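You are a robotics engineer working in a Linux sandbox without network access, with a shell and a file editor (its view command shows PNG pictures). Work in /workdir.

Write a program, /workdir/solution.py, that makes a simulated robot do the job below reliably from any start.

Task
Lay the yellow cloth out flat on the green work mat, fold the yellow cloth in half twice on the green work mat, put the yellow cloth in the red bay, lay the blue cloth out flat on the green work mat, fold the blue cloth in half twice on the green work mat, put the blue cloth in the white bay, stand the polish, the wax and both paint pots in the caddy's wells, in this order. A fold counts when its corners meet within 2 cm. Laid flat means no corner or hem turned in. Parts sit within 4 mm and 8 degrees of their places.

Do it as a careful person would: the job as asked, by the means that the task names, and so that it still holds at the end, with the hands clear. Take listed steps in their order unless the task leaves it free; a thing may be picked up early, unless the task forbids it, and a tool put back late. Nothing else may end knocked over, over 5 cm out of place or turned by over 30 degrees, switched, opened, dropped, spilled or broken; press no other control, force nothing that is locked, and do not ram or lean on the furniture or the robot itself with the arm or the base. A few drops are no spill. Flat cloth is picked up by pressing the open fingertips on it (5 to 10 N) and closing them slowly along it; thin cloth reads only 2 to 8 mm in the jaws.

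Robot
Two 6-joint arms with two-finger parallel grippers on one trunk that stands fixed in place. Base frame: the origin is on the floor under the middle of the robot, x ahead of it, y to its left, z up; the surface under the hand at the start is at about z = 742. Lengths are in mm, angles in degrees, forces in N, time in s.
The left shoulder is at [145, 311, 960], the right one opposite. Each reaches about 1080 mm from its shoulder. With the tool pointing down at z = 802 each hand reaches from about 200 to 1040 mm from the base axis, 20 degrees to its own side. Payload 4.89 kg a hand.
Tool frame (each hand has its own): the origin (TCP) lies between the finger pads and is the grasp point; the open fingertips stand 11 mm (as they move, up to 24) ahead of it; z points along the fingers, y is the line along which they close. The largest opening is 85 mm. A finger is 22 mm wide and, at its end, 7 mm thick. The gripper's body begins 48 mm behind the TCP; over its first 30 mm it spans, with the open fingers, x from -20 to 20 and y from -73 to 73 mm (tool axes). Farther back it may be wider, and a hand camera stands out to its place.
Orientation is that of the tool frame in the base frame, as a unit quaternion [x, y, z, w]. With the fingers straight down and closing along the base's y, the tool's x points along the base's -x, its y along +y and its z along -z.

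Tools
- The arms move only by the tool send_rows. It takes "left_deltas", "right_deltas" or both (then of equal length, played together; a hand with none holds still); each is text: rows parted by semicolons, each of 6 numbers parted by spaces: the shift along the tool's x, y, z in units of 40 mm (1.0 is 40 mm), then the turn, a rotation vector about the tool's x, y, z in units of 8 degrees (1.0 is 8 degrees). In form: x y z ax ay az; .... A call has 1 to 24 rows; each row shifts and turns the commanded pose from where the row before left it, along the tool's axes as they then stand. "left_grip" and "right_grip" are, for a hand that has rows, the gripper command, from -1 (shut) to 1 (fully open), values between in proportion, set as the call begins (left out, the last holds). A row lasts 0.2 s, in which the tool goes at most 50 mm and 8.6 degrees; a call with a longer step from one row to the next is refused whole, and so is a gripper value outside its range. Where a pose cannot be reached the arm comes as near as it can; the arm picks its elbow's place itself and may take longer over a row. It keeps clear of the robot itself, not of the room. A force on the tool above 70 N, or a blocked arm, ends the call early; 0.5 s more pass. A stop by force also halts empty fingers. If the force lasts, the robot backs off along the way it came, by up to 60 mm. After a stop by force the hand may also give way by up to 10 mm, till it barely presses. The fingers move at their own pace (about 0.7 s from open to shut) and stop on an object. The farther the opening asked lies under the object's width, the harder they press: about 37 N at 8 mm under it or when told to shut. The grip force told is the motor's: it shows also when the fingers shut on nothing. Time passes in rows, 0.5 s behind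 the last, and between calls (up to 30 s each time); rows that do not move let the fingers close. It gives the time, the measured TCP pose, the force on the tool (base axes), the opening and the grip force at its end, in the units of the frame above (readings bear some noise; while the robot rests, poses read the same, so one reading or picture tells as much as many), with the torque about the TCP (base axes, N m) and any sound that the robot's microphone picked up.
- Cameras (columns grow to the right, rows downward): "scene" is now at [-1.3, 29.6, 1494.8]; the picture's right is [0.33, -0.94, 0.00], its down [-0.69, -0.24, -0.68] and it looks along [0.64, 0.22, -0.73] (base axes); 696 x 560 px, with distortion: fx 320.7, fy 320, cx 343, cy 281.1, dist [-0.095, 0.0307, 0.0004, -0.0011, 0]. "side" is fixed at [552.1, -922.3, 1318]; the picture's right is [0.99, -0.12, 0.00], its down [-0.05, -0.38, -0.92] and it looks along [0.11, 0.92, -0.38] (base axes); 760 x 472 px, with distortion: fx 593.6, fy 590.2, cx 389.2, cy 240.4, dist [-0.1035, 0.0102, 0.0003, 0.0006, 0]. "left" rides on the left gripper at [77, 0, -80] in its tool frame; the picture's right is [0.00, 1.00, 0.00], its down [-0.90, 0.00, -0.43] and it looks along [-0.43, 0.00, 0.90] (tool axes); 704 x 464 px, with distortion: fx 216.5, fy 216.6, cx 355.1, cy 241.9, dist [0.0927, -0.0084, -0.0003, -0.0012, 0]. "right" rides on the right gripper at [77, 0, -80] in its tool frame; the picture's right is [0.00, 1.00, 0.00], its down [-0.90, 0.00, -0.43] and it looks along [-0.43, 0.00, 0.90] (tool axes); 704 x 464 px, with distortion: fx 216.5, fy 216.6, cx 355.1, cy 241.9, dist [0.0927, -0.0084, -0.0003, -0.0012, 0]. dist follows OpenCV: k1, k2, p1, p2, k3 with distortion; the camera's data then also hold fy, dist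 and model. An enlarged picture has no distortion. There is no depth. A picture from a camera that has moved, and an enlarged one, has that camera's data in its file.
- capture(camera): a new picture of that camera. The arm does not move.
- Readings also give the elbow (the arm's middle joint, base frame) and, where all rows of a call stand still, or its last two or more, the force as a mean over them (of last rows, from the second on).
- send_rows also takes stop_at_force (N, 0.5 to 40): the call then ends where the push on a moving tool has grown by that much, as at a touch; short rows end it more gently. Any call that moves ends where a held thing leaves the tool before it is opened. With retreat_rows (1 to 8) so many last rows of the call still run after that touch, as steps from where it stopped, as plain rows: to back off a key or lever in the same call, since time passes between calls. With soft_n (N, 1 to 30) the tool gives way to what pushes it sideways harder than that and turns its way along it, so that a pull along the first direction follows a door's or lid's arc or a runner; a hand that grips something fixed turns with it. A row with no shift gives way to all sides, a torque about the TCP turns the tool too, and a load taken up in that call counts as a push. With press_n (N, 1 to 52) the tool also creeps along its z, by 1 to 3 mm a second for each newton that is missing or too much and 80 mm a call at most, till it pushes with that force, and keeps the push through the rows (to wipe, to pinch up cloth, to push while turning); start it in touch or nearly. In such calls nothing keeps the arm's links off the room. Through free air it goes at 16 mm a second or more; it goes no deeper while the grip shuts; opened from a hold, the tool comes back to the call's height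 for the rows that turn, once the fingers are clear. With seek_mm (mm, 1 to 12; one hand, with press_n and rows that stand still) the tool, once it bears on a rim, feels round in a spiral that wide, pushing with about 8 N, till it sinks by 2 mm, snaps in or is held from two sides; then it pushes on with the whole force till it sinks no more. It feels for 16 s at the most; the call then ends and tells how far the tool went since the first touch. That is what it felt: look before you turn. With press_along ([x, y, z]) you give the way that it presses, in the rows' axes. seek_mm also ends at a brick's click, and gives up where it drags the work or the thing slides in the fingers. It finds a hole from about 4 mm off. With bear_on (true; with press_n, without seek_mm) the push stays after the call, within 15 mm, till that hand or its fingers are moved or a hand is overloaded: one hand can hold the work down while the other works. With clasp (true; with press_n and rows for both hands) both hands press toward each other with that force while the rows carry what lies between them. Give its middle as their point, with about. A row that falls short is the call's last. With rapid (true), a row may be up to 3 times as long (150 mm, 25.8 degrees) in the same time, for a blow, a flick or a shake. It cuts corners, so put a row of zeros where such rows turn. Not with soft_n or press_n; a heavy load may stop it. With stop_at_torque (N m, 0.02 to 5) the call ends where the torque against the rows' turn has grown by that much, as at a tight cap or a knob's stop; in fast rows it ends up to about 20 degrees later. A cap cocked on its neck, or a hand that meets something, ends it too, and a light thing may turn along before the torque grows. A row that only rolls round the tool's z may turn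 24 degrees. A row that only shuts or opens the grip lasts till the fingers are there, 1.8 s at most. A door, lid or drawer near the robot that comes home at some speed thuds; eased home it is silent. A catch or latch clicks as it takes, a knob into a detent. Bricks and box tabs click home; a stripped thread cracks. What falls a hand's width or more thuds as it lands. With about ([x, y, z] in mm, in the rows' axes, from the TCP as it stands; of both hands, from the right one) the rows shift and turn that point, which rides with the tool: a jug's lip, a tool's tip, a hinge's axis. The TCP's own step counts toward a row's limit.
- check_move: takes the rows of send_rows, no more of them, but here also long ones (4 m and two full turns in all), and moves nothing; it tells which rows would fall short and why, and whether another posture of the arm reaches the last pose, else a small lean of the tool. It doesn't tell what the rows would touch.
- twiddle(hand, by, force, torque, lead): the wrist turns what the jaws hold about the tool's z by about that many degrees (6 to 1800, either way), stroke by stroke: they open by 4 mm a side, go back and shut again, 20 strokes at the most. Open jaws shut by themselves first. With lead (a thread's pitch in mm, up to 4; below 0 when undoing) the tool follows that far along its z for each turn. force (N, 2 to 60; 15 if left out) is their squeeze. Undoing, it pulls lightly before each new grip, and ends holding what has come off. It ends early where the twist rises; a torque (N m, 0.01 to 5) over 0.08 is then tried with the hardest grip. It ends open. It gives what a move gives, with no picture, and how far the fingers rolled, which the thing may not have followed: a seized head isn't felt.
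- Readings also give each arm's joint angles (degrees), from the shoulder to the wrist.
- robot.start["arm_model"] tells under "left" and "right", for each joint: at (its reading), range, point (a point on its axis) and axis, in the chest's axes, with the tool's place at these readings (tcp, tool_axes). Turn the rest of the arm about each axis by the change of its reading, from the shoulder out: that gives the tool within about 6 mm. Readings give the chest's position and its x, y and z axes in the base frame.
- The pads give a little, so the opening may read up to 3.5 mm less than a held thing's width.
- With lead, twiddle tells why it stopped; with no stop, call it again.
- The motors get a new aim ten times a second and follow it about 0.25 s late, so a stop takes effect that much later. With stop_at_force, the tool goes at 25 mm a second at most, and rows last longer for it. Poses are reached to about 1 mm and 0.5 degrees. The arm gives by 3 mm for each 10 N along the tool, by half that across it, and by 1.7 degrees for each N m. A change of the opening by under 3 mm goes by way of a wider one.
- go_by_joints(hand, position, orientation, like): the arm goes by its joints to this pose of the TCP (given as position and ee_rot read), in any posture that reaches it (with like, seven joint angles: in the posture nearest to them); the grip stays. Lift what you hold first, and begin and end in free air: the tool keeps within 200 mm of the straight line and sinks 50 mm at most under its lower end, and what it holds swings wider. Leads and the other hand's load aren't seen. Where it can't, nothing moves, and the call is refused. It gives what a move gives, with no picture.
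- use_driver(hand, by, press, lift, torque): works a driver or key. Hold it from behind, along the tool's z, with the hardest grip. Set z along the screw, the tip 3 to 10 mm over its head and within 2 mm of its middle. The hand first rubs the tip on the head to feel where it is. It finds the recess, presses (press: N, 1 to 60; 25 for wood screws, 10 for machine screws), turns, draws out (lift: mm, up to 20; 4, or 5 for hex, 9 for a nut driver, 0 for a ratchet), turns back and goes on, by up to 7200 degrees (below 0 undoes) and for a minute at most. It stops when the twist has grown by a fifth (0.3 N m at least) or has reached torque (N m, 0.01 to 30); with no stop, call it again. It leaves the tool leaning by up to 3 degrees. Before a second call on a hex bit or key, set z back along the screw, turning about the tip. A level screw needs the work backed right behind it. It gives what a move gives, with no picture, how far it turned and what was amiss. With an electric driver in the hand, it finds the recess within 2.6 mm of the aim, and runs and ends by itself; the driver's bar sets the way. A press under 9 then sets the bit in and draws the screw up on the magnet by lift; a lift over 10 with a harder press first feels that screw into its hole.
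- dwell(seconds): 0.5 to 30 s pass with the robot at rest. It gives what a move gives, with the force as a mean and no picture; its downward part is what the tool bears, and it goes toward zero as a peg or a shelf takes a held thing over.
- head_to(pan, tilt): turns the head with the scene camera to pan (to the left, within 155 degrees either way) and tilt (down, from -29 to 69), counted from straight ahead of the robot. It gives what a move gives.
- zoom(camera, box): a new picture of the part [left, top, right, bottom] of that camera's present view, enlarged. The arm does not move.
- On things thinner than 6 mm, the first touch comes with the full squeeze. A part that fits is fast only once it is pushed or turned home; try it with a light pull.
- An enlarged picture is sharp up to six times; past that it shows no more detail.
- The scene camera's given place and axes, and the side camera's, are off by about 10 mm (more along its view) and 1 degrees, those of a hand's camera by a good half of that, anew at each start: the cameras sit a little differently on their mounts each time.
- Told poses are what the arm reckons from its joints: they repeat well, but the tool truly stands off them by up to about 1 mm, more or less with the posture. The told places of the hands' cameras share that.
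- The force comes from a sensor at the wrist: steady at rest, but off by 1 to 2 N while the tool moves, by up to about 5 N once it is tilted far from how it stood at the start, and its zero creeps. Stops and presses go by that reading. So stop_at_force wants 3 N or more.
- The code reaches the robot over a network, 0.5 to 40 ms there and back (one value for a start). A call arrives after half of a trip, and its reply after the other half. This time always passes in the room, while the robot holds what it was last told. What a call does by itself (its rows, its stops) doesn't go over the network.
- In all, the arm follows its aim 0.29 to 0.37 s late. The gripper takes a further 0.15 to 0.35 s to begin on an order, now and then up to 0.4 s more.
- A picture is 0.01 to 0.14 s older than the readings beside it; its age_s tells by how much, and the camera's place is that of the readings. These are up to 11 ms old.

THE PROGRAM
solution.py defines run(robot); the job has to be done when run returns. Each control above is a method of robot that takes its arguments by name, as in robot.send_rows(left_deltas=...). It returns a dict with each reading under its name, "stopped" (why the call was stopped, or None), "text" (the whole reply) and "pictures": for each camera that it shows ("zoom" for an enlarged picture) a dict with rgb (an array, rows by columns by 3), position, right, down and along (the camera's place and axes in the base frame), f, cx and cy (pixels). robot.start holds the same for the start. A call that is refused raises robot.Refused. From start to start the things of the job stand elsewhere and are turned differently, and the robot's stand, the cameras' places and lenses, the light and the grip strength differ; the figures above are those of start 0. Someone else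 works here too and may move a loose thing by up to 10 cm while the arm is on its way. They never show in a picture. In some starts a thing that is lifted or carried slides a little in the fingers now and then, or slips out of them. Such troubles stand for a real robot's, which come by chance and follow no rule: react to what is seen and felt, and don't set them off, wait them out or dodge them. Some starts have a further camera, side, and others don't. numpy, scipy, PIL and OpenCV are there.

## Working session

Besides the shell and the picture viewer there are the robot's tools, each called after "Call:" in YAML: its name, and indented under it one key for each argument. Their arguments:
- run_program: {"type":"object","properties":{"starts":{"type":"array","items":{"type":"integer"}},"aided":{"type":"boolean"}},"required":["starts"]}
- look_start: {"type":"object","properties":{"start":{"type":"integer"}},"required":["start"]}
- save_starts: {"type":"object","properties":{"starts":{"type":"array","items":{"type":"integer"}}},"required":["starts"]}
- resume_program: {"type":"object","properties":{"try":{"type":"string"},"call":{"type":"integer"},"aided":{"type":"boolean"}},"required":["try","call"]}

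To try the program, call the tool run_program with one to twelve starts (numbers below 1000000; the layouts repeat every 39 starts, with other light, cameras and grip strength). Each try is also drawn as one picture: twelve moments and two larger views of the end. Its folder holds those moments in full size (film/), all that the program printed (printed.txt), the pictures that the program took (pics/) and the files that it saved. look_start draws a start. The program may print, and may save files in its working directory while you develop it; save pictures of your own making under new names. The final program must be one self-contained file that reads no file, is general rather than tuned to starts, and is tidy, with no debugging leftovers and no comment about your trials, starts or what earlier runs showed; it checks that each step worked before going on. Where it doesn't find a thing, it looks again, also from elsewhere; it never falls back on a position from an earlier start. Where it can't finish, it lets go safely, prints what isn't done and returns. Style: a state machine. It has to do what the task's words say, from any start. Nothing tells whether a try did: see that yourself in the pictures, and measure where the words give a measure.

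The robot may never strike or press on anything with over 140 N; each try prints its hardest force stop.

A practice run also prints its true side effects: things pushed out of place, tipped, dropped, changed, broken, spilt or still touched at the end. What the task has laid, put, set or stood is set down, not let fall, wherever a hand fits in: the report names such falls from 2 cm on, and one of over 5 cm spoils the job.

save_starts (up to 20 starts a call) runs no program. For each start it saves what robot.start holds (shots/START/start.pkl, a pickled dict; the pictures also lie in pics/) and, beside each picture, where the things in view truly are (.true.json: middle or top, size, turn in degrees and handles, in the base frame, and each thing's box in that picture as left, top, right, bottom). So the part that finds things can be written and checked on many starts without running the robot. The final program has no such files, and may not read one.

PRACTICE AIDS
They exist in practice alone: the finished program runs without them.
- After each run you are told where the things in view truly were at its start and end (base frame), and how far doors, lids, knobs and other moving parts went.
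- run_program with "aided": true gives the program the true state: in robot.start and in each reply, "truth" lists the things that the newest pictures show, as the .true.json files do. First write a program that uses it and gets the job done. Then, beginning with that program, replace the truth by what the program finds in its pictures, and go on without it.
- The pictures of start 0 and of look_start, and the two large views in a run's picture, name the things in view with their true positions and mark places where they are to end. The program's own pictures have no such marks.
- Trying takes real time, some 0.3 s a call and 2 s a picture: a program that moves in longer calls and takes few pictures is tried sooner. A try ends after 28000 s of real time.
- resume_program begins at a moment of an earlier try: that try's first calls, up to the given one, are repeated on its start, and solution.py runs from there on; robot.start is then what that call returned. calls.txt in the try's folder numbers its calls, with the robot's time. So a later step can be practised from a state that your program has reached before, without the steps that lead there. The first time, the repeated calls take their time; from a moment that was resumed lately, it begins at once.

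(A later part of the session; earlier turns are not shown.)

```bash
cd /workdir && cat src/g_job*
```

```text
# ---------------------------------------------------------------- the job

MOST_STEPS, MOST_SETBACKS, MOST_LIFTS, MOST_FOLDS = 500, 30, 40, 5


def is_spread(outline):
    """Whether the cloth lies open and four-sided, if perhaps with pleats or a corner turned in."""
    filled = outline.open * SIDE ** 2 / max(cv2.contourArea(outline.corners.astype(np.float32)), 1)
    shorter, longer = sorted((outline.sides[::2].min(), outline.sides[1::2].min()))
    return outline.open > 0.76 and filled > 0.94 and outline.gaps.max() < 33 and shorter > 185 and longer > 222


def is_taut(outline, slack=11.5):
    return outline.open > 0.985 and np.abs(outline.sides - SIDE - 4).max() < slack


def lies_at(outline, frame, tolerances):
    """Whether the cloth is within so many mm along and across the table, and degrees, of a frame."""
    return (np.abs([*(outline.frame.centre - frame.centre), outline.frame.yaw - frame.yaw]) < tolerances).all()


def is_strip(corners, gaps):
    sides = np.linalg.norm(np.diff(corners, axis=0), axis=1)
    return (np.abs(sides - [248, 127]) < [16, 9]).all() and gaps[1:3].max() < 14


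def is_square(cloth):
    """Whether the layers lie on one another: none sticks out, and no hem shows far inside the rim."""
    outline = cloth.outline
    return (outline is not None and np.abs(outline.sides - 125).max() < 14 and outline.gaps[:3].max() < 14
            and cloth.unevenness() < 0.048)


class Job:
    """The state machine: each state is a method that does one step and returns the next state."""

    def __init__(self, robot):
        self.robot = robot
        self.arms = Arms(robot)
        self.bench = Bench(self.arms)
        self.cloths = [Cloth(self.bench, colour) for colour in BAYS]
        self.flaws = []

    @property
    def cloth(self):
        return self.cloths[0]

    def run(self):
        state, setbacks = self.survey, 0
        for _ in range(MOST_STEPS):
            try:
                last = state  # DBG
                state = state()
                if NOTE(self, last, state): return  # DBG
            except (Setback, self.robot.Refused) as trouble:
                DBG('SETBACK', state.__name__, str(trouble)[:90], *[(self.arms.pose(h).round(), self.arms.width(h)) for h in HANDS])
                setbacks += 1
                state = self.recover
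            if state is None or setbacks > MOST_SETBACKS:
                break
        self.finish()

    def survey(self):
        self.bench.survey()
        return self.clear_mat

    def clear_mat(self):
        bench = self.bench
        if any(s.place is None for s in bench.supplies):
            bench.locate_supplies(bench.overviews())
        if not bench.in_the_way():
            return self.inspect
        bench.park(min(bench.in_the_way(), key=lambda s: (s.kind is not POLISH, -s.place[0])))
        return self.clear_mat

    def inspect(self):
        """Looks at the cloth and picks the step that brings it nearer to lying flat."""
        cloth = self.cloth
        outline = cloth.find()
        cloth.centre = outline.frame.centre
        if cloth.layers == 4 and outline.open < 0.35 and cloth.tried[self.check_square] < 3:
            return self.check_bay if norm(cloth.centre - cloth.bay().centre) < 40 else self.check_square
        if any(other.crowds(cloth.view) and other.lifts < 4 for other in self.cloths[1:]):
            return self.make_room
        x, y = self.bench.mat.offsets(cloth.centre)
        step = self.touch_up(outline) if is_spread(outline) and abs(x) < 130 and -20 < y < 250 else None
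        if step is None and outline.open > 0.5 and cloth.hemmed_in() is not None and not cloth.tried[self.draw_clear]:
            step = self.draw_clear
        if step is not None:
            cloth.tried[step] += 1
            return step
        if cloth.lifts > MOST_LIFTS:
            return None
        cloth.misses = 0 if is_spread(outline) else cloth.misses + 1
        return self.trail if y > 280 or cloth.misses % 7 == 6 else self.spread

    def touch_up(self, outline):
        """The next step for a cloth that lies open, unless it has to be laid anew."""
        cloth, tried = self.cloth, self.cloth.tried
        turned_in = cloth.worst_corner()[1] > (9.5 if tried[self.turn_out] else 8.5)
        wrinkled = not is_taut(outline) or outline.open < 1.008 and tried[self.stretch] < 2
        if cloth.sense and wrinkled:
            return self.smooth
        if turned_in and tried[self.turn_out] < 3:
            if lies_at(outline, cloth.brink(), [30, 14, 15]):
                return self.turn_out
            if (outline.open > 0.97 or tried[self.to_brink]) and tried[self.to_brink] < 6:
                return self.to_brink
        if not lies_at(outline, cloth.home(), [75, 40, 15]):
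            return self.to_home if tried[self.to_home] < 3 else None
        if wrinkled and tried[self.stretch] < 3:
            return self.stretch
        if turned_in or wrinkled and not (outline.open > 1.005 and is_taut(outline, 22)):
            cloth.near_misses += 1
            if cloth.near_misses < 6 or outline.open < 0.95:
                return None
            self.flaws.append(f"the {cloth.colour} cloth did not come to lie quite flat")
        return self.fold_once if tried[self.fold_once] < 2 else None

    def make_room(self):
        self.cloths[1].find()
        self.cloths[1].set_aside()
        return self.inspect

    def trail(self):
        self.cloth.trail(*self.cloth.choose_point())
        return self.inspect

    def spread(self):
        choice = self.cloth.choose_pair()
        if choice is None:
            return self.trail
        self.cloth.spread(*choice)
        return self.inspect

    def draw_clear(self):
        self.cloth.draw_clear()
        return self.inspect

    def smooth(self):
        self.cloth.smooth()
        return self.inspect

    def stretch(self):
        self.cloth.stretch()
        return self.inspect

    def to_brink(self):
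        self.cloth.to_brink()
        return self.inspect

    def to_home(self):
        self.cloth.glide(self.cloth.home())
        return self.inspect

    def turn_out(self):
        self.cloth.turn_out()
        return self.inspect

    def fold_once(self):
        self.bench.check_caddy()
        self.cloth.fold_once()
        return self.fold_twice

    def fold_twice(self):
        cloth = self.cloth
        cloth.folds += 1
        corners = cloth.look_at_strip()
        STRIP(self, corners)  # DBG
        if not is_strip(corners, cloth.outline.gaps) and cloth.folds < MOST_FOLDS:
            self.arms.withdraw([RIGHT])
            return self.inspect
        cloth.fold_twice(corners)
        return self.check_square

    def check_square(self):
        cloth = self.cloth
        cloth.tried[self.check_square] += 1
        if cloth.look(cloth.centre, 130, 200, 6) is None or cloth.outline.open > 0.35:
            return self.inspect
        return self.put_away if is_square(cloth) or cloth.folds >= MOST_FOLDS else self.trail

    def put_away(self):
        self.cloth.put_away()
        return self.check_bay

    def check_bay(self):
        cloth, bay = self.cloth, self.cloth.bay()
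        outline = cloth.look(bay.centre, 120, 200, 10)
        NOTE(self, self.check_bay, self.check_bay); DBG('   bay', outline and (bay.offsets(outline.rim).min(0), bay.offsets(outline.rim).max(0)))  # DBG
        if outline is None:
            return self.inspect
        if np.abs(bay.offsets(outline.rim)).max() > BAY_HALF + 5:
            return self.trail
        if not is_square(cloth):
            if cloth.folds < MOST_FOLDS:
                return self.trail
            self.flaws.append(f"the corners of the {cloth.colour} cloth may not meet within 2 cm")
        self.cloths.pop(0)
        return self.inspect if self.cloths else self.stow

    def stow(self):
        bench = self.bench
        supply = next((s for s in bench.supplies if not s.stowed), None)
        if supply is None:
            return None
        if supply.place is None:
            bench.locate_supplies(bench.overviews())
        if supply.place is None:
            raise Setback(f"the {supply.kind.name} is not to be seen")
        bench.stow(supply)
        return self.stow

    def recover(self):
        if self.bench.caddy is None:
            return self.survey
        self.release()
        return self.clear_mat if self.cloths else self.stow

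    def release(self):
        """Sets down what the hands hold, lets go of it, and parts the hands."""
        arms, mat = self.arms, self.bench.mat
        shut = {h: arms.pose(h) for h in HANDS if arms.width(h) < 15}
        if any(arms.width(h) > 0.5 and p[2] > 40 for h, p in shut.items()):
            room = min(min(mat.offsets(p[:2])[0] + 150, p[2]) for p in shut.values())
            with suppress(Setback):
                arms.follow([{h: np.r_[p[:2] - turned([max(room, 0), 0], mat.yaw), 30, p[3:]]
                              for h, p in shut.items()}], step=20)
        self.bench.put_down()
        for hand in HANDS:
            with suppress(Setback):
                if arms.width(hand) < 60:
                    arms.withdraw([hand], arms.width(hand) + 22)
        if hand_gap(arms.aims) < 30:
            arms.move(RIGHT, raised(shifted(arms.aims[RIGHT], [0, -140]), 60), step=20)

    def finish(self):
        """Takes the hands clear, and tells what is not done."""
        with suppress(Setback, self.robot.Refused):
            if self.bench.caddy is not None:
                self.release()
                self.arms.travel({LEFT: self.bench.vantage(self.bench.mat.at([-40, 200]), 220),
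                                  RIGHT: self.bench.aside()}, 85)
        self.flaws += [f"the {cloth.colour} cloth is not folded and in its bay" for cloth in self.cloths]
        self.flaws += [f"the {s.kind.name} is not in its well" for s in self.bench.supplies if not s.stowed]
        DBG('END', self.flaws)
        print("Not done: " + "; ".join(dict.fromkeys(self.flaws)) if self.flaws else "Done.")
```

```bash
cd /workdir && sed -n 262,315p src/f_cloth.py; cat src/d_outline.py
```

```text
        """Parts the hands till the cloth between them begins to pull; returns the span just short of that."""
        arms = self.arms
        line = unit(arms.aims[LEFT][:2] - arms.aims[RIGHT][:2])
        ends = {h: shifted(arms.aims[h], OUTWARD[h] * line * max(300 - span, 1) / 2) for h in HANDS}

        def pull():
            return (arms.force(RIGHT) - arms.force(LEFT))[:2] @ line / 2

        slack = pull()
        for _ in range(8):
            if not arms.follow([ends], step=2, stop_at_force=2.5, rest=0):
                break
            arms.stay(HANDS, 3)
            DBG('   pull', round(norm(arms.pose(LEFT)[:2] - arms.pose(RIGHT)[:2])), pull() - slack)
            if pull() - slack > 0.8:
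                break
        DBG('   drawn', round(span), round(norm(arms.pose(LEFT)[:2] - arms.pose(RIGHT)[:2])), pull() - slack, [arms.width(h) for h in HANDS])
        return norm(arms.pose(LEFT)[:2] - arms.pose(RIGHT)[:2]) - 7

    def touch(self, ways, force):
        """Sets the shut fingertips on the cloth where their ways ({hand: upright poses}) begin.

        Returns the ways with the lean that reach needs, and at the height that keeps the push.
        """
        def leanings(hand):
            outward = heading(arm_shape(hand, ways[hand][0])[0])
            for lean in sorted(range(-40, 41, 4), key=abs):
                way = [tilted(p, lean * outward) for p in ways[hand]]
                if all(arms.reaches(hand, raised(p, up)) and self.bench.room_at(p[:2]) for p in way for up in (0, 40)):
                    yield way

        arms = self.arms
        tries = (dict(zip(ways, leaned)) for leaned in itertools.product(*map(leanings, ways)))
        leaning = next((tried for tried in tries if len(tried) == 1
                        or min(hand_gap(dict(zip(tried, both))) for both in zip(*tried.values())) > 12), None)
        if leaning is None:
            raise Setback(f"the {self.colour} cloth is out of reach")
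        arms.travel({h: raised(way[0], 40) for h, way in leaning.items()}, 0, rest=0)
        self.press({h: way[0] for h, way in leaning.items()}, force)
        return {h: [raised(p, arms.aims[h][2] + heel(p) - heel(way[0])) for p in way] for h, way in leaning.items()}

    def stroke(self, ways):
        """Draws the cloth along the mat with the fingertips, by ways of equal length."""
        ways = self.touch(ways, 3.5)
        stations = [dict(zip(ways, raised(np.array(both), -0.7)), step=7) for both in zip(*ways.values())]
        self.arms.follow(stations + [{h: raised(way[-1], 30) for h, way in ways.items()}], step=15, rest=0)

    def slide(self, corners, shifts):
        """Slides two corners (the left hand's and the right hand's) by shifts ({hand: shift})."""
        starts = {h: pose(self.inside(corner), 0, -90 * OUTWARD[h]) for h, corner in zip(HANDS, corners)}
        self.stroke({h: [p, shifted(p, shifts[h])] for h, p in starts.items()})

    def expect(self, shift, turn=0.0):
        """Notes how the cloth is about to be slid."""


# ---------------------------------------------------------------- a cloth's outline

SIDE = 250.0
Vertex = namedtuple("Vertex", "index place inward angle corner")


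def ramp(value, zero, one):
    return float(np.clip((value - zero) / (one - zero), 0, 1))


def cloth_rim(view, colour, centre, half, caddy, height=2.0):
    """The rim of the largest patch of that colour: anticlockwise, a point to each mm."""
    points = grid(centre, half, 1.0)
    top = cv2.GaussianBlur(view.sample(at_height(points, height)), (0, 0), 0.8)
    over_caddy = (np.abs(caddy.offsets(points)) < CADDY_HALF + 12).all(axis=-1)
    mask = colour_mask(top, colour, np.where(over_caddy, 1.0, 0.55)).astype(np.uint8)
    mask = cv2.morphologyEx(cv2.medianBlur(mask, 3), cv2.MORPH_CLOSE, np.ones((3, 3)))
    mask = largest_patch(mask)
    if mask.sum() < 3000:
        return None
    contour = cv2.findContours(mask.astype(np.uint8), cv2.RETR_EXTERNAL, cv2.CHAIN_APPROX_NONE)[0][0]
    rim = gaussian_filter1d(points[contour[:, 0, 1], contour[:, 0, 0]], 1.0, axis=0, mode="wrap")
    if cv2.contourArea(rim.astype(np.float32), oriented=True) < 0:
        rim = rim[::-1]
    run = np.r_[0, np.cumsum(np.linalg.norm(np.diff(rim, axis=0), axis=1))]
    return np.column_stack([np.interp(np.arange(run[-1]), run, column) for column in rim.T])


def unevenness(view, frame, half):
    """The contrast of the strongest hem or crease that crosses a rectangle."""
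    top = view.sample(at_height(frame.at(grid([0, 0], half, 0.5)), 8))
    level = np.log(top.sum(axis=-1) + 10)
    return float(np.percentile(np.abs(cv2.GaussianBlur(level, (0, 0), 1.2) - cv2.GaussianBlur(level, (0, 0), 4)), 99.3))


class Outline:
    """What a cloth's rim, seen from above, tells about how it lies."""

    def __init__(self, rim):
        self.rim = rim
        self.contour = rim.astype(np.float32)
        self.open = cv2.contourArea(self.contour) / SIDE ** 2
        centre, size, angle = cv2.minAreaRect(self.contour)
        self.frame = Frame(centre, wrap(angle, 90))
        self.half = np.abs(self.frame.offsets(rim)).max(axis=0)
        self.vertices = self._vertices()
        self.corners = self._corners()
        self.sides = np.linalg.norm(np.roll(self.corners, -1, axis=0) - self.corners, axis=1)
        self.gaps = np.array([max(-self.depth(corner), 0) for corner in self.corners])

    def _chords(self, near, far):
        def ahead(by):
            return np.roll(self.rim, -by, axis=0) @ [1, 1j]
        return ahead(-near) - ahead(-far), ahead(far) - ahead(near)

    def _turning(self, near, far):
        before, after = self._chords(near, far)
        return np.angle(after / before, deg=True)

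    def _vertices(self):
        """The rim's points, each with how much it looks like one of the cloth's own corners."""
        turning, fine, wide = self._turning(0, 12), self._turning(1, 7), self._turning(4, 24)
        before, after = self._chords(3, 20)
        vertices = []
        for i in np.flatnonzero((turning > 24) & (turning == maximum_filter1d(turning, 29, mode="wrap"))):
            inward = 1j * (before[i] / abs(before[i]) + after[i] / abs(after[i]))
            corner = ramp(fine[i], 50, 75) * ramp(wide[i], 55, 78) * (0.4 + 0.6 * ramp(wide[i], 135, 108))
            vertices.append(Vertex(i, self.rim[i], unit([inward.real, inward.imag]), 180 - wide[i], corner))
        return vertices

    def depth(self, point):
        """How far inside the rim a point lies."""
        return cv2.pointPolygonTest(self.contour, (float(point[0]), float(point[1])), True)

    def waviness(self, a, b):
        """How far the rim between two vertices strays from the straight line, on its straighter side."""
        gaps = np.roll(gap_to_segment(self.rim, a.place, b.place), -a.index)
        return min(part.max() for part in np.split(gaps, [(b.index - a.index) % len(gaps)]))

    def gap(self, point):
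        return float(np.linalg.norm(self.rim - point, axis=1).min())

    def crossing(self, point, direction):
        """The rim's point next to a point, on the line through it in that direction."""
        offsets = np.abs(turned(self.rim - point, -bearing(direction)))
        return self.rim[(offsets @ [1, 8]).argmin()]

    def _corners(self):
        """Where the hems of a four-sided cloth meet or would meet, anticlockwise from the near right."""
        corners = self.frame.at(SQUARE * self.half)
        for corner in corners:
            rim = np.roll(self.rim, -np.linalg.norm(self.rim - corner, axis=1).argmin(), axis=0)
            skip = int(min(8 + 1.5 * self.gap(corner), len(rim) / 12))
            span = len(rim) // 12
            (a, p), (b, q) = (cv2.fitLine(hem.astype(np.float32), cv2.DIST_L1, 0, 0.01, 0.01).reshape(2, 2)
                              for hem in (rim[skip:skip + span], rim[-skip - span:-skip]))
            if abs(across(a) @ b) > 0.8:
                corner[:] = p + a * ((q - p) @ across(b)) / (a @ across(b))
        return corners
```

```bash
cd /workdir && cat src/a_core.py
```

```text
import itertools
from collections import Counter, namedtuple
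from contextlib import suppress

import cv2
import numpy as np
from scipy.ndimage import gaussian_filter1d, maximum_filter1d
from scipy.optimize import least_squares
from scipy.spatial.transform import Rotation

LEFT, RIGHT = "left", "right"
HANDS = (LEFT, RIGHT)
MAT_Z = 742.0
MAT_HALF = np.array([227.0, 309.0])
WALL_OFFSET = 545.0             # from the mat's middle to the wall on its left
TIP = 24.0                      # the shut fingertips' lead over the TCP
CLEAR = 115.0                   # fingertips so high pass over all that stands on the table
SQUARE = np.array([[-1.0, -1.0], [1.0, -1.0], [1.0, 1.0], [-1.0, 1.0]])


# ---------------------------------------------------------------- geometry

def norm(v):
    return float(np.linalg.norm(v))


def unit(v):
    return np.asarray(v, float) / max(norm(v), 1e-9)


def bearing(v):
    return float(np.degrees(np.arctan2(v[1], v[0])))


def heading(degrees):
    return np.array([np.cos(np.radians(degrees)), np.sin(np.radians(degrees))])


def across(v):
    """The plane vector turned by a quarter turn to the left."""
    return np.array([-v[1], v[0]])


def wrap(degrees, period=360.0):
    return (degrees + period / 2) % period - period / 2


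def turned(points, degrees):
    x = heading(degrees)
    return np.asarray(points, float) @ np.array([x, across(x)])


def gap_to_segment(points, a, b):
    points = np.asarray(points, float)
    share = np.clip((points - a) @ (b - a) / max(norm(b - a) ** 2, 1e-9), 0, 1)
    return np.linalg.norm(points - a - share[..., None] * (b - a), axis=-1)


def at_height(points, height):
    """Plane points as points in space, so high over the mat."""
    points = np.asarray(points, float)
    z = np.broadcast_to(MAT_Z + height, points.shape[:-1])
    return np.concatenate([points, z[..., None]], axis=-1)


def pose(xy, height, yaw=0.0, pitch=0.0, roll=0.0):
    """A hand's pose: the place of the shut fingertips, their height over the mat, and angles.

    At yaw 0 the fingers close along y and the camera is on the robot's side. Pitch swings the
    fingertips forward about the closing line, roll swings them to the left along it.
    """
    return np.array([xy[0], xy[1], height, yaw, pitch, roll], float)


def raised(p, by):
    return p + np.array([0, 0, by, 0, 0, 0])


def shifted(p, by):
    return p + np.array([by[0], by[1], 0, 0, 0, 0])


RIGHT_REST = pose([400, -400], 200, 60)
DOWNWARD = np.diag([-1.0, 1.0, -1.0])
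HAND_BALLS = np.array([[0, 0, 8, 25], [0, 0, -30, 48], [0, 0, -70, 62], [0, 0, -130, 48], [0, 0, -185, 50],
                       [0, 0, -242, 65], [77, 0, -80, 35]], float)      # in the tool's axes, with radius


def tool_frame(p):
    """The TCP and the tool's axes for a pose."""
    axes = Rotation.from_euler("ZYX", [p[3], -p[4], p[5]], degrees=True).as_matrix() @ DOWNWARD
    return at_height(p[:2], p[2]) - TIP * axes[:, 2], axes


def tilted(p, lean):
    """The pose with the fingertips swung toward a plane direction, by its length in degrees."""
    turn = Rotation.from_rotvec([lean[1], -lean[0], 0], degrees=True).as_matrix()
    yaw, nod, roll = Rotation.from_matrix(turn @ tool_frame(p)[1] @ DOWNWARD).as_euler("ZYX", degrees=True)
    return pose(p, p[2], p[3] + wrap(yaw - p[3]), -nod, roll)


def opened(p, opening):
    """The pose that brings fingertips so far open, which stand farther back, to the place of the shut ones."""
    return p + np.r_[tool_frame(p)[1][:, 2], 0, 0, 0] * (57 - np.sqrt(57 ** 2 - (opening / 2 - 5) ** 2))


def heel(p):
    """How far the lowest edge of the shut fingertips lies under their middle."""
    return np.abs(tool_frame(p)[1][2, :2]) @ [11, 7]


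def arm_shape(hand, p):
    """The arm's azimuth, its stretch from shoulder to wrist, and the wrist housing's outer and inner end."""
    side = 1 if hand == LEFT else -1
    shoulder = np.array([60.0, 420.0 * side, 960.0])
    tcp, axes = tool_frame(p)
    wrist = tcp - 242 * axes[:, 2] - shoulder
    azimuth = bearing(wrist) + side * np.degrees(np.arcsin(134 / max(norm(wrist[:2]), 134)))
    lateral = np.append(heading(azimuth + 90), 0)
    housing = wrist + 134 * side * lateral - 100 * unit(np.cross(axes[:, 2], lateral))
    return azimuth, norm(housing), shoulder + housing, shoulder + housing - 134 * side * lateral


def hand_gap(poses):
    """The room between the two hands, each taken as a chain of balls."""
    chains = []
    for hand, p in poses.items():
        tcp, axes = tool_frame(p)
        chains.append(np.vstack([tcp + HAND_BALLS[:, :3] @ axes.T, *arm_shape(hand, p)[2:]]))
    radii = np.append(HAND_BALLS[:, 3], [65, 55])
    return (np.linalg.norm(chains[0][:, None] - chains[1], axis=-1) - radii[:, None] - radii).min()


# ---------------------------------------------------------------- the arms

class Setback(Exception):
    """A step did not come off; the job goes on from a fresh look."""


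class Slipped(Setback):
    """What a hand held has left it."""


class Arms:
    """Moves the hands through poses and keeps the newest readings."""

    def __init__(self, robot):
        self.robot = robot
        self.readings = dict(robot.start)
        self.aims = {hand: self.pose(hand) for hand in HANDS}
        self.wall_y = np.inf

    def width(self, hand):
        return self.readings[hand + "_width"]

    def force(self, hand):
        """The force on the hand; as a mean, where the last call ended at rest."""
        return np.array(self.readings.get(hand + "_mean force", self.readings[hand + "_wrist_force"]), float)

    def pose(self, hand):
        axes = Rotation.from_quat(self.readings[hand + "_ee_rot"]).as_matrix()
        tips = np.array(self.readings[hand + "_position"]) + TIP * axes[:, 2]
        yaw, nod, roll = Rotation.from_matrix(axes @ DOWNWARD).as_euler("ZYX", degrees=True)
        p = pose(tips, tips[2] - MAT_Z, yaw, -nod, roll)
        azimuth = arm_shape(hand, p)[0]
        p[3] = azimuth + wrap(yaw - azimuth)
        return p

    def reaches(self, hand, p, spare=0):
        """Whether the arm gets to the pose, with wrist, fingers and camera clear of the wall."""
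        azimuth, stretch, housing, _ = arm_shape(hand, p)
        tcp, axes = tool_frame(p)
        outermost = max(housing[1] + 75, (tcp + axes @ [90, 0, -90])[1] + 40,
                        (tcp - 242 * axes[:, 2])[1] + 70, tcp[1] + 80)
        untwisted = np.cross(axes[:, 2], np.append(heading(azimuth - 90), 0))
        twist = p[3] - azimuth + wrap(bearing(untwisted @ axes) - p[3] + azimuth)
        return 150 < stretch < 805 - spare and abs(twist) < 170 and outermost < self.wall_y

    def leaned(self, hand, p, spare=0):
        """The pose, with the tool leaning as far from or toward the arm's base as reach needs."""
        radial = np.r_[0, 0, 0, 0, heading(arm_shape(hand, p)[0] - p[3])]
        for lean in sorted(range(-44, 45, 4), key=abs):
            if self.reaches(hand, p + lean * radial, spare):
                return p + lean * radial
        return self.leaned(hand, p, spare - 10) if spare > 0 else None

    def pitched(self, hand, poses, most=32):
        """The poses with the least common pitch that brings them all within reach."""
        for pitch in sorted(range(-most, most + 1, 4), key=abs):
            tried = [p + [0, 0, 0, 0, pitch, 0] for p in poses]
            if all(self.reaches(hand, p) for p in tried):
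                return tried
        return None

    def follow(self, stations, step=45.0, opening=None, rest=1, **options):
        """Takes the hands through stations ({hand: pose}, optionally with its own "step").

        Returns why the robot stopped early, if that was asked for; other stops are setbacks.
        """
        hands = [h for h in HANDS if any(h in station for station in stations)]
        tracks = {h: [self.aims[h]] for h in hands}
        turn, order = (25.0, 2) if options.get("rapid") else (8.4, 1)
        for station in stations:
            ends = {h: (tracks[h][-1], station.get(h, tracks[h][-1])) for h in hands}
            count = max(max(norm(b[:3] - a[:3]) / station.get("step", step),
                            np.linalg.norm(b[3:] - a[3:], order) / turn) for a, b in ends.values())
            for h, (a, b) in ends.items():
                tracks[h].extend(np.linspace(a, b, int(np.ceil(count)) + 1)[1:])
        tracks = {h: track + [track[-1]] * rest for h, track in tracks.items()}
        for first in range(0, len(tracks[hands[0]]) - 1, 24):
            why = self._send({h: track[first:first + 25] for h, track in tracks.items()}, opening, options)
            if why and "as was asked" in why:
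                return why
            if why:
                raise (Slipped if "left the tool" in why else Setback)(why)
        return None

    def move(self, hand, *poses, **options):
        return self.follow([{hand: p} for p in poses], **options)

    def travel(self, goals, opening=None, rest=1):
        """Takes hands up, over the things on the table and down to their goals ({hand: pose})."""
        def aloft(hand, p):
            high = raised(p, max(CLEAR - p[2], 0))
            leaned = self.leaned(hand, high)
            return high if leaned is None else leaned

        self.follow([{h: aloft(h, self.aims[h]) for h in goals},
                     {h: aloft(h, p) for h, p in goals.items()}, goals], opening=opening, rest=rest)

    def stay(self, hands, rows=1, opening=None, **options):
        """Holds still, while the fingers move or the tool presses."""
        return self.follow([{h: self.aims[h] for h in hands}], opening=opening, rest=rows, **options)

    def withdraw(self, hands, opening=30.0):
        """Opens the fingers, draws them back along themselves and lifts them."""
        self.stay(hands, 3, opening=opening)
        back = {h: self.aims[h] - np.r_[tool_frame(self.aims[h])[1][:, 2] * 30, 0, 0, 0] for h in hands}
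        self.follow([back, {h: raised(p, 25) for h, p in back.items()}], step=15, rest=0)

    def feel(self, hand, goal, step, force):
        """Moves till the goal or a touch that a second try confirms; tells whether it touched."""
        touch = None
        while self.move(hand, goal, step=step, stop_at_force=force):
            if touch is not None and norm(self.pose(hand)[:3] - goal[:3]) > norm(touch - goal[:3]) - 1.5:
                return True
            touch = self.pose(hand)[:3]
        return False

    @staticmethod
    def _deltas(tracks):
        texts = {}
        for hand, track in tracks.items():
            frames = [tool_frame(p) for p in track]
            rows = [np.r_[axes.T @ (to - tcp) / 40,
                          Rotation.from_matrix(axes.T @ to_axes).as_rotvec(degrees=True) / 8]
                    for (tcp, axes), (to, to_axes) in zip(frames, frames[1:])]
            texts[hand + "_deltas"] = "; ".join(" ".join(f"{v:.4f}" for v in row) for row in rows)
        return texts

    def _send(self, tracks, opening, options):
        call = {**self._deltas(tracks), **options}
        if opening is not None:
            call.update({hand + "_grip": float(np.clip(opening / 42.5 - 1, -1, 1)) for hand in tracks})
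        reply = self.robot.send_rows(**call)
        self.readings = reply
        self.aims.update({hand: track[-1] for hand, track in tracks.items()})
        short = max(norm(self.pose(hand)[:3] - self.aims[hand][:3]) for hand in tracks)
        for hand in HANDS:
            reached = self.pose(hand)
            if hand in tracks and not reply["stopped"] and norm(reached - self.aims[hand]) > 7: DBG('   SHORT', hand, self.aims[hand], reached - self.aims[hand])
            if reply["stopped"] or norm(reached - self.aims[hand]) > 3.5 + 0.6 * norm(self.force(hand)):
                self.aims[hand] = reached
        return reply["stopped"] or ("an arm fell short of its aim" if short > 20 else None)


# ---------------------------------------------------------------- pictures

class View:
    """A picture with its camera; mount corrects the told place and axes (mm, degrees), gains the colours."""

    def __init__(self, picture, mount=np.zeros(6), gains=None):
        self.picture = picture
        self.place = self.axes = None
        self.focal = np.array([picture["f"], picture.get("fy", picture["f"])])
        self.centre = np.array([picture["cx"], picture["cy"]])
        self.dist = np.asarray(picture.get("dist", np.zeros(5)), float)
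        self.gains = colour_gains(picture["rgb"]) if gains is None else gains
        self.rgb = np.ascontiguousarray(picture["rgb"] * self.gains, np.float32)
        self.size = np.array(self.rgb.shape[1::-1])
        self.mounted(mount)

    def mounted(self, mount):
        """Sets the camera on its mount anew; returns the view."""
        told = np.column_stack([self.picture[name] for name in ("right", "down", "along")])
        self.place = np.asarray(self.picture["position"]) + told @ mount[:3]
        self.axes = told @ Rotation.from_rotvec(mount[3:], degrees=True).as_matrix()
        return self

    def _distort(self, ideal):
        k1, k2, p1, p2, k3 = self.dist
        x, y = ideal[..., 0], ideal[..., 1]
        r2 = np.minimum(x * x + y * y, 5.0)
        gain = 1 + r2 * (k1 + r2 * (k2 + r2 * k3))
        return np.stack([x * gain + 2 * p1 * x * y + p2 * (r2 + 2 * x * x),
                         y * gain + 2 * p2 * x * y + p1 * (r2 + 2 * y * y)], axis=-1)

    def pixels(self, points):
        local = (np.asarray(points, float) - self.place) @ self.axes
        ideal = np.clip(local[..., :2] / np.maximum(local[..., 2:], 1e-3), -20, 20)
        return self._distort(ideal) * self.focal + self.centre

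    def ground(self, pixels, height=0.0):
        """Where the pixels' rays meet the level so high over the mat."""
        seen = (np.asarray(pixels, float) - self.centre) / self.focal
        ideal = seen.copy()
        for _ in range(12 if self.dist.any() else 0):
            ideal += 0.8 * (seen - self._distort(ideal))
        rays = ideal @ self.axes[:, :2].T + self.axes[:, 2]
        drop = np.minimum(rays[..., 2:], -1e-3)
        return self.place[:2] + rays[..., :2] * (MAT_Z + height - self.place[2]) / drop

    def shows(self, points):
        """Which of the points lie within the picture."""
        uv = self.pixels(points)
        return ((uv > 2) & (uv < self.size - 3)).all(axis=-1)

    def sample(self, points):
        """The picture's colours at a 2-D array of points."""
        uv = self.pixels(points).astype(np.float32)
        return cv2.remap(self.rgb, uv[..., 0], uv[..., 1], cv2.INTER_LINEAR)


class Eye:
    """The left hand's camera."""

    def __init__(self, arms):
        self.arms = arms
        self.mount, self.gains = np.zeros(6), None
        self.lens = arms.robot.capture(camera=LEFT)["pictures"][LEFT]
        tcp, axes = tool_frame(arms.pose(LEFT))
        self.seat = {name: axes.T @ self.lens[name] for name in ("right", "down", "along")}
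        self.offset = axes.T @ (self.lens["position"] - tcp)

    def whole(self):
        return View(self.arms.robot.capture(camera=LEFT)["pictures"][LEFT], self.mount, self.gains)

    def enlarged(self, centre, half, height=0.0):
        """An enlarged picture of the level square round the centre."""
        tcp, axes = tool_frame(self.arms.pose(LEFT))
        camera = {**self.lens, **{name: axes @ v for name, v in self.seat.items()},
                  "position": tcp + axes @ self.offset}
        view = View(camera, self.mount, self.gains)
        pixels = view.pixels(at_height(centre + half * SQUARE, height))
        low = np.clip(pixels.min(axis=0), 0, view.size - 40)
        high = np.clip(pixels.max(axis=0), low + 40, view.size)
        reply = self.arms.robot.zoom(camera=LEFT, box=[int(v) for v in (*low, *high)])
        return View(reply["pictures"]["zoom"], self.mount, self.gains)
```

```bash
cd /workdir && cat src/e_bench.py; cat dev/main.py; cat dev/lib7.py; cat dev/mk.sh; cat dev/res2.py
```

```text
# ---------------------------------------------------------------- the bench and its supplies

class Supply:
    def __init__(self, kind, well_y):
        self.kind, self.well_y = kind, well_y
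        self.place = None
        self.stowed = False


class Bench:
    """Knows where the mat, the caddy and the supplies are, and handles the supplies."""

    def __init__(self, arms):
        self.arms = arms
        self.eye = Eye(arms)
        self.mat = self.caddy = None
        self.supplies = [Supply(kind, y) for kind, y in WELLS]

    def vantage(self, xy, height, yaw=0.0):
        p = self.arms.leaned(LEFT, pose(xy, height, yaw))
        if p is None:
            raise Setback("no place to look from")
        return p

    def aside(self):
        """Where the right hand waits, out of the left one's way and sight."""
        return pose([430, self.mat.centre[1] - 420], 200, 50)

    def room_at(self, place):
        """Whether fingers can work there: on the table, clear of the caddy's walls and of the supplies."""
        offsets = self.caddy.offsets(place)
        in_bay = min(np.abs(offsets - bay).max() for bay in BAYS.values()) < BAY_HALF - 35
        return (self.mat.offsets(place)[0] > 15 - MAT_HALF[0]
                and (in_bay or (np.abs(offsets) - CADDY_HALF).max() > 35)
                and all(norm(s.place - place) > s.kind.radius + 55 for s in self.loose()))

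    def free_depth(self):
        """How far behind its middle the mat is free of supplies."""
        return min((self.mat.offsets(s.place)[0] - s.kind.radius for s in self.loose()), default=260.0)

    def overviews(self):
        views = []
        for offset, height, yaw in (((30, 120), 320, 0), ((20, 90), 320, 75), ((120, 140), 220, 0),
                                    ((20, 40), 320, -75), ((0, -130), 200, -90)):
            self.arms.travel({LEFT: self.vantage(self.mat.at(offset), height, yaw), RIGHT: RIGHT_REST}, 85)
            views.append(self.eye.whole())
        return views

    def survey(self):
        """Finds the mat, calibrates the camera on it, and finds the caddy and the supplies."""
        robot = self.arms.robot
        self.mat = find_mat(View(robot.capture(camera="scene")["pictures"]["scene"]))
        for pan in (15, 40, -15):
            if self.mat is None:
                self.arms.travel({RIGHT: RIGHT_REST})
                robot.head_to(pan=pan, tilt=50)
                self.mat = find_mat(View(robot.capture(camera="scene")["pictures"]["scene"]))
        if self.mat is None:
            raise Setback("the mat is not to be seen")
        views = self.overviews()
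        self.eye.mount, self.mat, agreement = calibrate(views, self.mat)
        if agreement < 0.7:
            raise Setback("the pictures of the mat disagree")
        self.eye.gains = np.median([view.gains for view in views], axis=0)
        self.arms.wall_y = self.mat.centre[1] + WALL_OFFSET
        views = [view.mounted(self.eye.mount) for view in views]
        self.locate_caddy(views[::-1], Frame(self.mat.at(CADDY_OFFSET), self.mat.yaw))
        self.locate_supplies(views)

    def locate_caddy(self, views, near):
        for view in views:
            caddy = find_caddy(view, near)
            if caddy is not None:
                self.caddy = caddy
                return
        raise Setback("the caddy is not to be seen")

    def check_caddy(self):
        """Finds the caddy anew, in case it has been moved."""
        def views():
            for offset, height in (((50, 50), 130), ((-20, 90), 220), ((60, 120), 280)):
                self.arms.travel({LEFT: self.vantage(self.caddy.at(offset), height), RIGHT: self.aside()}, 85)
                yield self.eye.whole()

        self.locate_caddy(views(), self.caddy)

    def loose(self):
        """The supplies that are known to stand outside the caddy."""
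        return [s for s in self.supplies if not s.stowed and s.place is not None]

    def locate_supplies(self, views):
        taken = [(self.caddy.at([0, y]), 35) for _, y in WELLS]
        for supply in self.supplies:
            if not supply.stowed:
                supply.place = find_supply(views, supply.kind, self.mat.at([90, 150]), (310, 300), 1.5, taken)
                if supply.place is not None:
                    taken.append((supply.place, supply.kind.radius))

    def level(self, xy):
        """The height of the surface there: the caddy's floor, the mat or the table."""
        if (np.abs(self.caddy.offsets(xy)) < CADDY_HALF).all():
            return CADDY_FLOOR
        return 0.0 if (np.abs(self.mat.offsets(xy)) < MAT_HALF).all() else -2.0

    def sight(self, kind, near, yaw, half=25):
        """Looks closely for such a thing standing near a place."""
        foot = self.level(near)
        top = foot + kind.height
        self.arms.travel({LEFT: self.vantage(near, top + 80, yaw)}, 85)
        view = self.eye.enlarged(near, half + kind.lid + 12, top)
        lifted = kind._replace(height=top, band_height=kind.band_height + foot)
        return find_supply([view], lifted, near, half, 0.7)

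    def grips(self, supply, goal=None):
        """The pose to take a supply with most room for the fingers, and the same at the goal."""
        others = [s for s in self.loose() if s is not supply]
        choices = []
        for yaw in range(-120, 91, 15):
            ends = [pose(xy, self.level(xy) + supply.kind.grip + lift, yaw)
                    for lift in (0, 55) for xy in (supply.place, supply.place if goal is None else goal)]
            ends = self.arms.pitched(LEFT, ends, 24)
            if ends is None:
                continue
            jaws = supply.place + np.outer([-1, 1], heading(yaw + 90)) * (supply.kind.radius + 28)
            gaps = [gap_to_segment(s.place, *jaws) - s.kind.radius for s in others]
            gaps.extend((np.abs(self.caddy.offsets(jaws)) - CADDY_HALF).max(axis=1))
            choices.append((min(gaps + [35]) - 0.6 * abs(ends[0][4]) - 0.02 * abs(yaw), ends[:2]))
        return max(choices, key=lambda choice: choice[0])[1] if choices else None

    def take(self, supply, goal=None):
        """Grips a supply where a last look finds it; returns the poses that grips() gives."""
        kind = supply.kind
        ends = self.grips(supply, goal)
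        if ends is None:
            raise Setback(f"the {kind.name} is out of reach")
        supply.place = self.sight(kind, supply.place, ends[0][3])
        if supply.place is None:
            raise Setback(f"the {kind.name} is no longer where it was")
        grip = np.r_[supply.place, ends[0][2:]]
        self.arms.move(LEFT, raised(grip, kind.height - kind.grip + 10), opening=2 * kind.radius + 22)
        if self.arms.feel(LEFT, grip, 5, 5):
            raise Setback(f"the fingers met something beside the {kind.name}")
        self.arms.stay([LEFT], 2, opening=2 * kind.radius - 10)
        if not self.holds(kind):
            raise Setback(f"the fingers missed the {kind.name}")
        return grip, ends[1]

    def holds(self, kind):
        return abs(self.arms.width(LEFT) + 1 - 2 * kind.radius) < 4

    def carry_height(self, supply, start, goal):
        """How high a supply's foot must be to pass over what stands along a straight way."""
        tops = [s.kind.height for s in self.loose() if s is not supply
                and gap_to_segment(s.place, start, goal) < s.kind.radius + supply.kind.radius + 24]
        way = np.linspace(start, goal, 30)
        if (np.abs(self.caddy.offsets(way)) < CADDY_HALF + supply.kind.radius + 15).all(axis=1).any():
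            tops.append(CADDY_TOP + 14)
        return max(tops, default=0) + 8

    def let_go(self, kind):
        self.arms.stay([LEFT], 2, opening=2 * kind.radius + 14)
        self.arms.move(LEFT, raised(self.arms.pose(LEFT), kind.height - kind.grip + 12), step=20)

    def put_down(self):
        """Stands a supply that is still in the fingers on a free part of the mat."""
        kind = next((kind for kind, _ in WELLS if self.holds(kind)), None)
        if kind is None or self.arms.readings["left_grip_force"] < 3:
            return
        held = self.arms.aims[LEFT]
        spot = max(self.mat.at(grid([-40, 40], 80, 80).reshape(-1, 2)),
                   key=lambda p: min([norm(s.place - p) for s in self.loose()] + [100]) - 0.01 * norm(p - held[:2]))
        goal = pose(spot, kind.grip - 12, *held[3:])
        self.arms.travel({LEFT: raised(goal, CLEAR)})
        self.arms.move(LEFT, raised(goal, 30), step=20)
        self.arms.feel(LEFT, goal, 2, 4)
        self.let_go(kind)
        for supply in self.supplies:
            supply.place = None

    def needed_depth(self):
        """How far behind its middle the cloths need the mat."""
        return max(198.0, 717 - self.mat.centre[0])

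    def in_the_way(self):
        return [s for s in self.loose() if self.mat.offsets(s.place)[0] - s.kind.radius < self.needed_depth()]

    def set_down(self, supply, offsets):
        """Stands a supply at the first of these places on the mat that is free and in reach."""
        spot = next((p for p in self.mat.at(offsets)
                     if all(norm(s.place - p) > 72 for s in self.loose() if s is not supply)
                     and self.arms.pitched(LEFT, [pose(p, 80)], 16) and self.grips(supply, p)), None)
        if spot is None:
            raise Setback(f"no room for the {supply.kind.name}")
        grip, goal = self.take(supply, spot)
        lift = self.carry_height(supply, supply.place, spot)
        supply.place = None
        self.arms.follow([{LEFT: raised(grip, lift), "step": 20}, {LEFT: raised(goal, lift)},
                          {LEFT: raised(goal, 5), "step": 20}], step=30)
        self.arms.feel(LEFT, raised(goal, -1), 2, 4)
        at = self.arms.pose(LEFT)
        self.let_go(supply.kind)
        supply.place = self.sight(supply.kind, spot, goal[3])
        if supply.place is None:
            raise Setback(f"the {supply.kind.name} does not stand where it was put")
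        aside = turned(supply.place - at[:2], -goal[3])
        DBG('  e', aside, goal[3:5])
        if norm(aside) < 4:
            self.eye.mount[0] -= 0.4 * aside[1]

    def park(self, supply):
        """Stands a supply behind the part of the mat that the cloths need."""
        def cost(offset):
            spot = self.mat.at(offset)
            return 2 * self.carry_height(supply, supply.place, spot) + 0.1 * norm(spot - supply.place) - offset[0]

        depths = [x for x in (275, 255, 240, 225) if x - supply.kind.radius > self.needed_depth() + 4]
        self.set_down(supply, sorted(itertools.product(depths, range(-130, 191, 80)), key=cost))

    def stow(self, supply):
        """Stands a supply in its well."""
        arms, kind, yaw = self.arms, supply.kind, self.caddy.yaw + 90
        lane = 75 if arms.reaches(LEFT, pose(self.caddy.at([90, supply.well_y]), 50, yaw)) else -75
        gate = self.caddy.at([lane, CADDY_HALF[1] + 70])
        upright = self.grips(supply)
        if upright is None or upright[0][4]:
            self.set_down(supply, self.mat.offsets(gate) + [[0, 0], [0, 80], [-lane, 0], [-lane, 80]])
        well = self.caddy.at([0, supply.well_y])
        arms.travel({LEFT: self.vantage(well, CADDY_TOP + 80, yaw)}, 85)
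        well = find_well(self.eye.enlarged(well, 45, CADDY_TOP), kind, well, 12)
        if well is None:
            raise Setback(f"the well for the {kind.name} is not to be seen")
        self.caddy.centre += well - self.caddy.at([0, supply.well_y])
        grip = self.take(supply)[0]
        ahead = (grip - arms.pose(LEFT))[:2] @ heading(grip[3])
        low = kind.grip + self.carry_height(supply, grip[:2], gate)
        high = max(low, kind.grip + CADDY_TOP + 20)
        supply.place = None
        arms.follow([{LEFT: pose(grip, low, grip[3]), "step": 20}, {LEFT: pose(gate, low, grip[3])},
                     {LEFT: pose(gate, low, yaw)}, {LEFT: pose(gate, high, yaw)},
                     {LEFT: pose(self.caddy.at([lane, supply.well_y]), high, yaw)},
                     {LEFT: pose(well, high, yaw)}], step=35)
        self.insert(kind, pose(well - ahead * heading(yaw), kind.grip + CADDY_FLOOR, yaw))
        self.let_go(kind)
        seen = self.sight(kind, well, yaw, 6)
        DBG('  seen', None if seen is None else seen - well)
        if seen is None or norm(seen - well) > 4:
            raise Setback(f"the {kind.name} does not stand in its well")
        supply.stowed = True

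    def insert(self, kind, seated):
        """Lowers the held supply into a well, trying places round about while it meets the rim."""
        tries = [(1.8 * (i + j % 2 / 2), 1.5 * j) for i in range(-4, 5) for j in range(-1, 2)]
        for offset in sorted(tries, key=lambda o: np.hypot(o[0], 1.5 * o[1])):
            goal = shifted(seated, turned(offset, seated[3]))
            self.arms.move(LEFT, raised(goal, CADDY_TOP + 3), step=10)
            self.arms.feel(LEFT, goal, 2.5, 5)
            DBG('  ins', self.arms.pose(LEFT) - seated, self.arms.force(LEFT))
            if self.arms.pose(LEFT)[2] < seated[2] + 9:
                return
            self.arms.move(LEFT, raised(self.arms.pose(LEFT), 4), step=10, rest=0)
        raise Setback(f"the {kind.name} does not go into its well")
def run(robot):
    Job(Spy(robot)).run()
def ZS(S,tag,p,half=110):
    for cam in ('scene','side'):
        v=CAM[cam]; px=v.pixels(np.array([[p[0]+a,p[1]+b,742+c] for a in(-half,half) for b in (-half*.7,half*.7) for c in (0,60)])); S.tag='t '+tag
        S.zoom(camera=cam,box=[int(x) for x in (*np.maximum(px.min(0),0),*np.minimum(px.max(0),v.size))]); S.tag=''
CAM={}
def prep(robot,col):
    S,A,B=setup(robot); C=Cloth(B,col); C.trace(np.array(S.truth[col+' cloth']['centre'][:2]),130,6); DBG('before',*REL(C))
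    for cam in ('scene','side'): CAM[cam]=View(S.capture(camera=cam)['pictures'][cam])
    return S,A,B,C
def SEE(C,tag):
    S=SPY[0]; p=C.arms.aims[RIGHT]; ZS(S,tag,p[:2]+[0,40],95); DBG(tag,C.bay().offsets(p[:2]).round(),p[2:].round(),*REL(C))
def after(C):
    o=C.look(C.bay().centre,120,200,10); DBG('after',*REL(C),o.sides,C.unevenness(),C.bay().offsets(o.rim).min(0),C.bay().offsets(o.rim).max(0))
def hang(C,up,down,see=True):
    A=C.arms; bay=C.bay(); inward=across(unit(C.outline.corners[1]-C.outline.corners[0]))
    C.grasp_fold(C.midline(0)[0],inward); g=A.aims[RIGHT]; yaw=bearing(inward)-90
    st=[pose(g[:2]+d*inward,h,yaw,0,t) for d,h,t in up]+[pose(bay.at([0,y]),h,bay.yaw,0,t) for y,h,t in down]
    for i,p in enumerate(st):
        C.carry([{RIGHT:p,'step':12}],rest=1)
        if see: SEE(C,f's{i}')
    A.withdraw([RIGHT],22); SEE(C,'off'); after(C)
def twist(C,w=70,force=6,turn=90):
    A=C.arms; f=C.outline.frame; p=opened(pose(f.centre,0,f.yaw-45),w)
    A.travel({LEFT:raised(p,40)},w,rest=0); C.press({LEFT:p},force); DBG('pressed',A.force(LEFT),A.aims[LEFT]-p)
    q=A.aims[LEFT]+[0,0,0,turn-f.yaw,0,0]; A.move(LEFT,q,raised(q,30),step=15,rest=0)
    o=C.look(f.centre,130,200,6); DBG('turned',*REL(C),o.sides,o.frame.yaw)
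def watch(C,n=3):
    carry=C.carry
    def slow(st):
        for i in range(0,len(st),n): carry(st[i:i+n]); SEE(C,f's{i}')
    C.carry=slow
#!/bin/bash
cd /workdir; cat src/*.py dev/dbg.py "$@" > solution.py; python3 -m pyflakes solution.py 2>/dev/null | head; python3 -c "import ast;ast.parse(open('/workdir/solution.py').read())"; date
import sys,pickle,numpy as np
# res2.py run ... : setup() picks the saved state whose mat is nearest to the true one
L=lambda v:None if v is None else np.round(v,3).tolist()
S=[]
for r in sys.argv[1:]:
    st=pickle.load(open(f'/workdir/runs/{r}/state.pk','rb')); S.append((r,L(st[0]),L(st[1]),st[2],L(st[3]),st[4],[L(p) for p in st[5]]))
open('/tmp/res.py','w').write(f'''
STATES={S}
def setup(robot):
    S=Spy(robot); A=Arms(S); B=Bench(A); m=np.array(S.truth['green work mat']['top'][:2])
    st=min(STATES,key=lambda s:norm(m-s[2])); S.run=st[0]; st=st[1:]
    B.eye.mount=np.array(st[0]); B.mat=Frame(st[1],st[2]); B.caddy=Frame(st[3],st[4])
    for s,p in zip(B.supplies,st[5]): s.place=None if p is None else np.array(p)
    A.wall_y=B.mat.centre[1]+WALL_OFFSET
    pickle.dump((B.eye.mount,B.mat.centre,B.mat.yaw,B.caddy.centre,B.caddy.yaw,[s.place for s in B.supplies]),open('state.pk','wb'))
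    return S,A,B
''')
```

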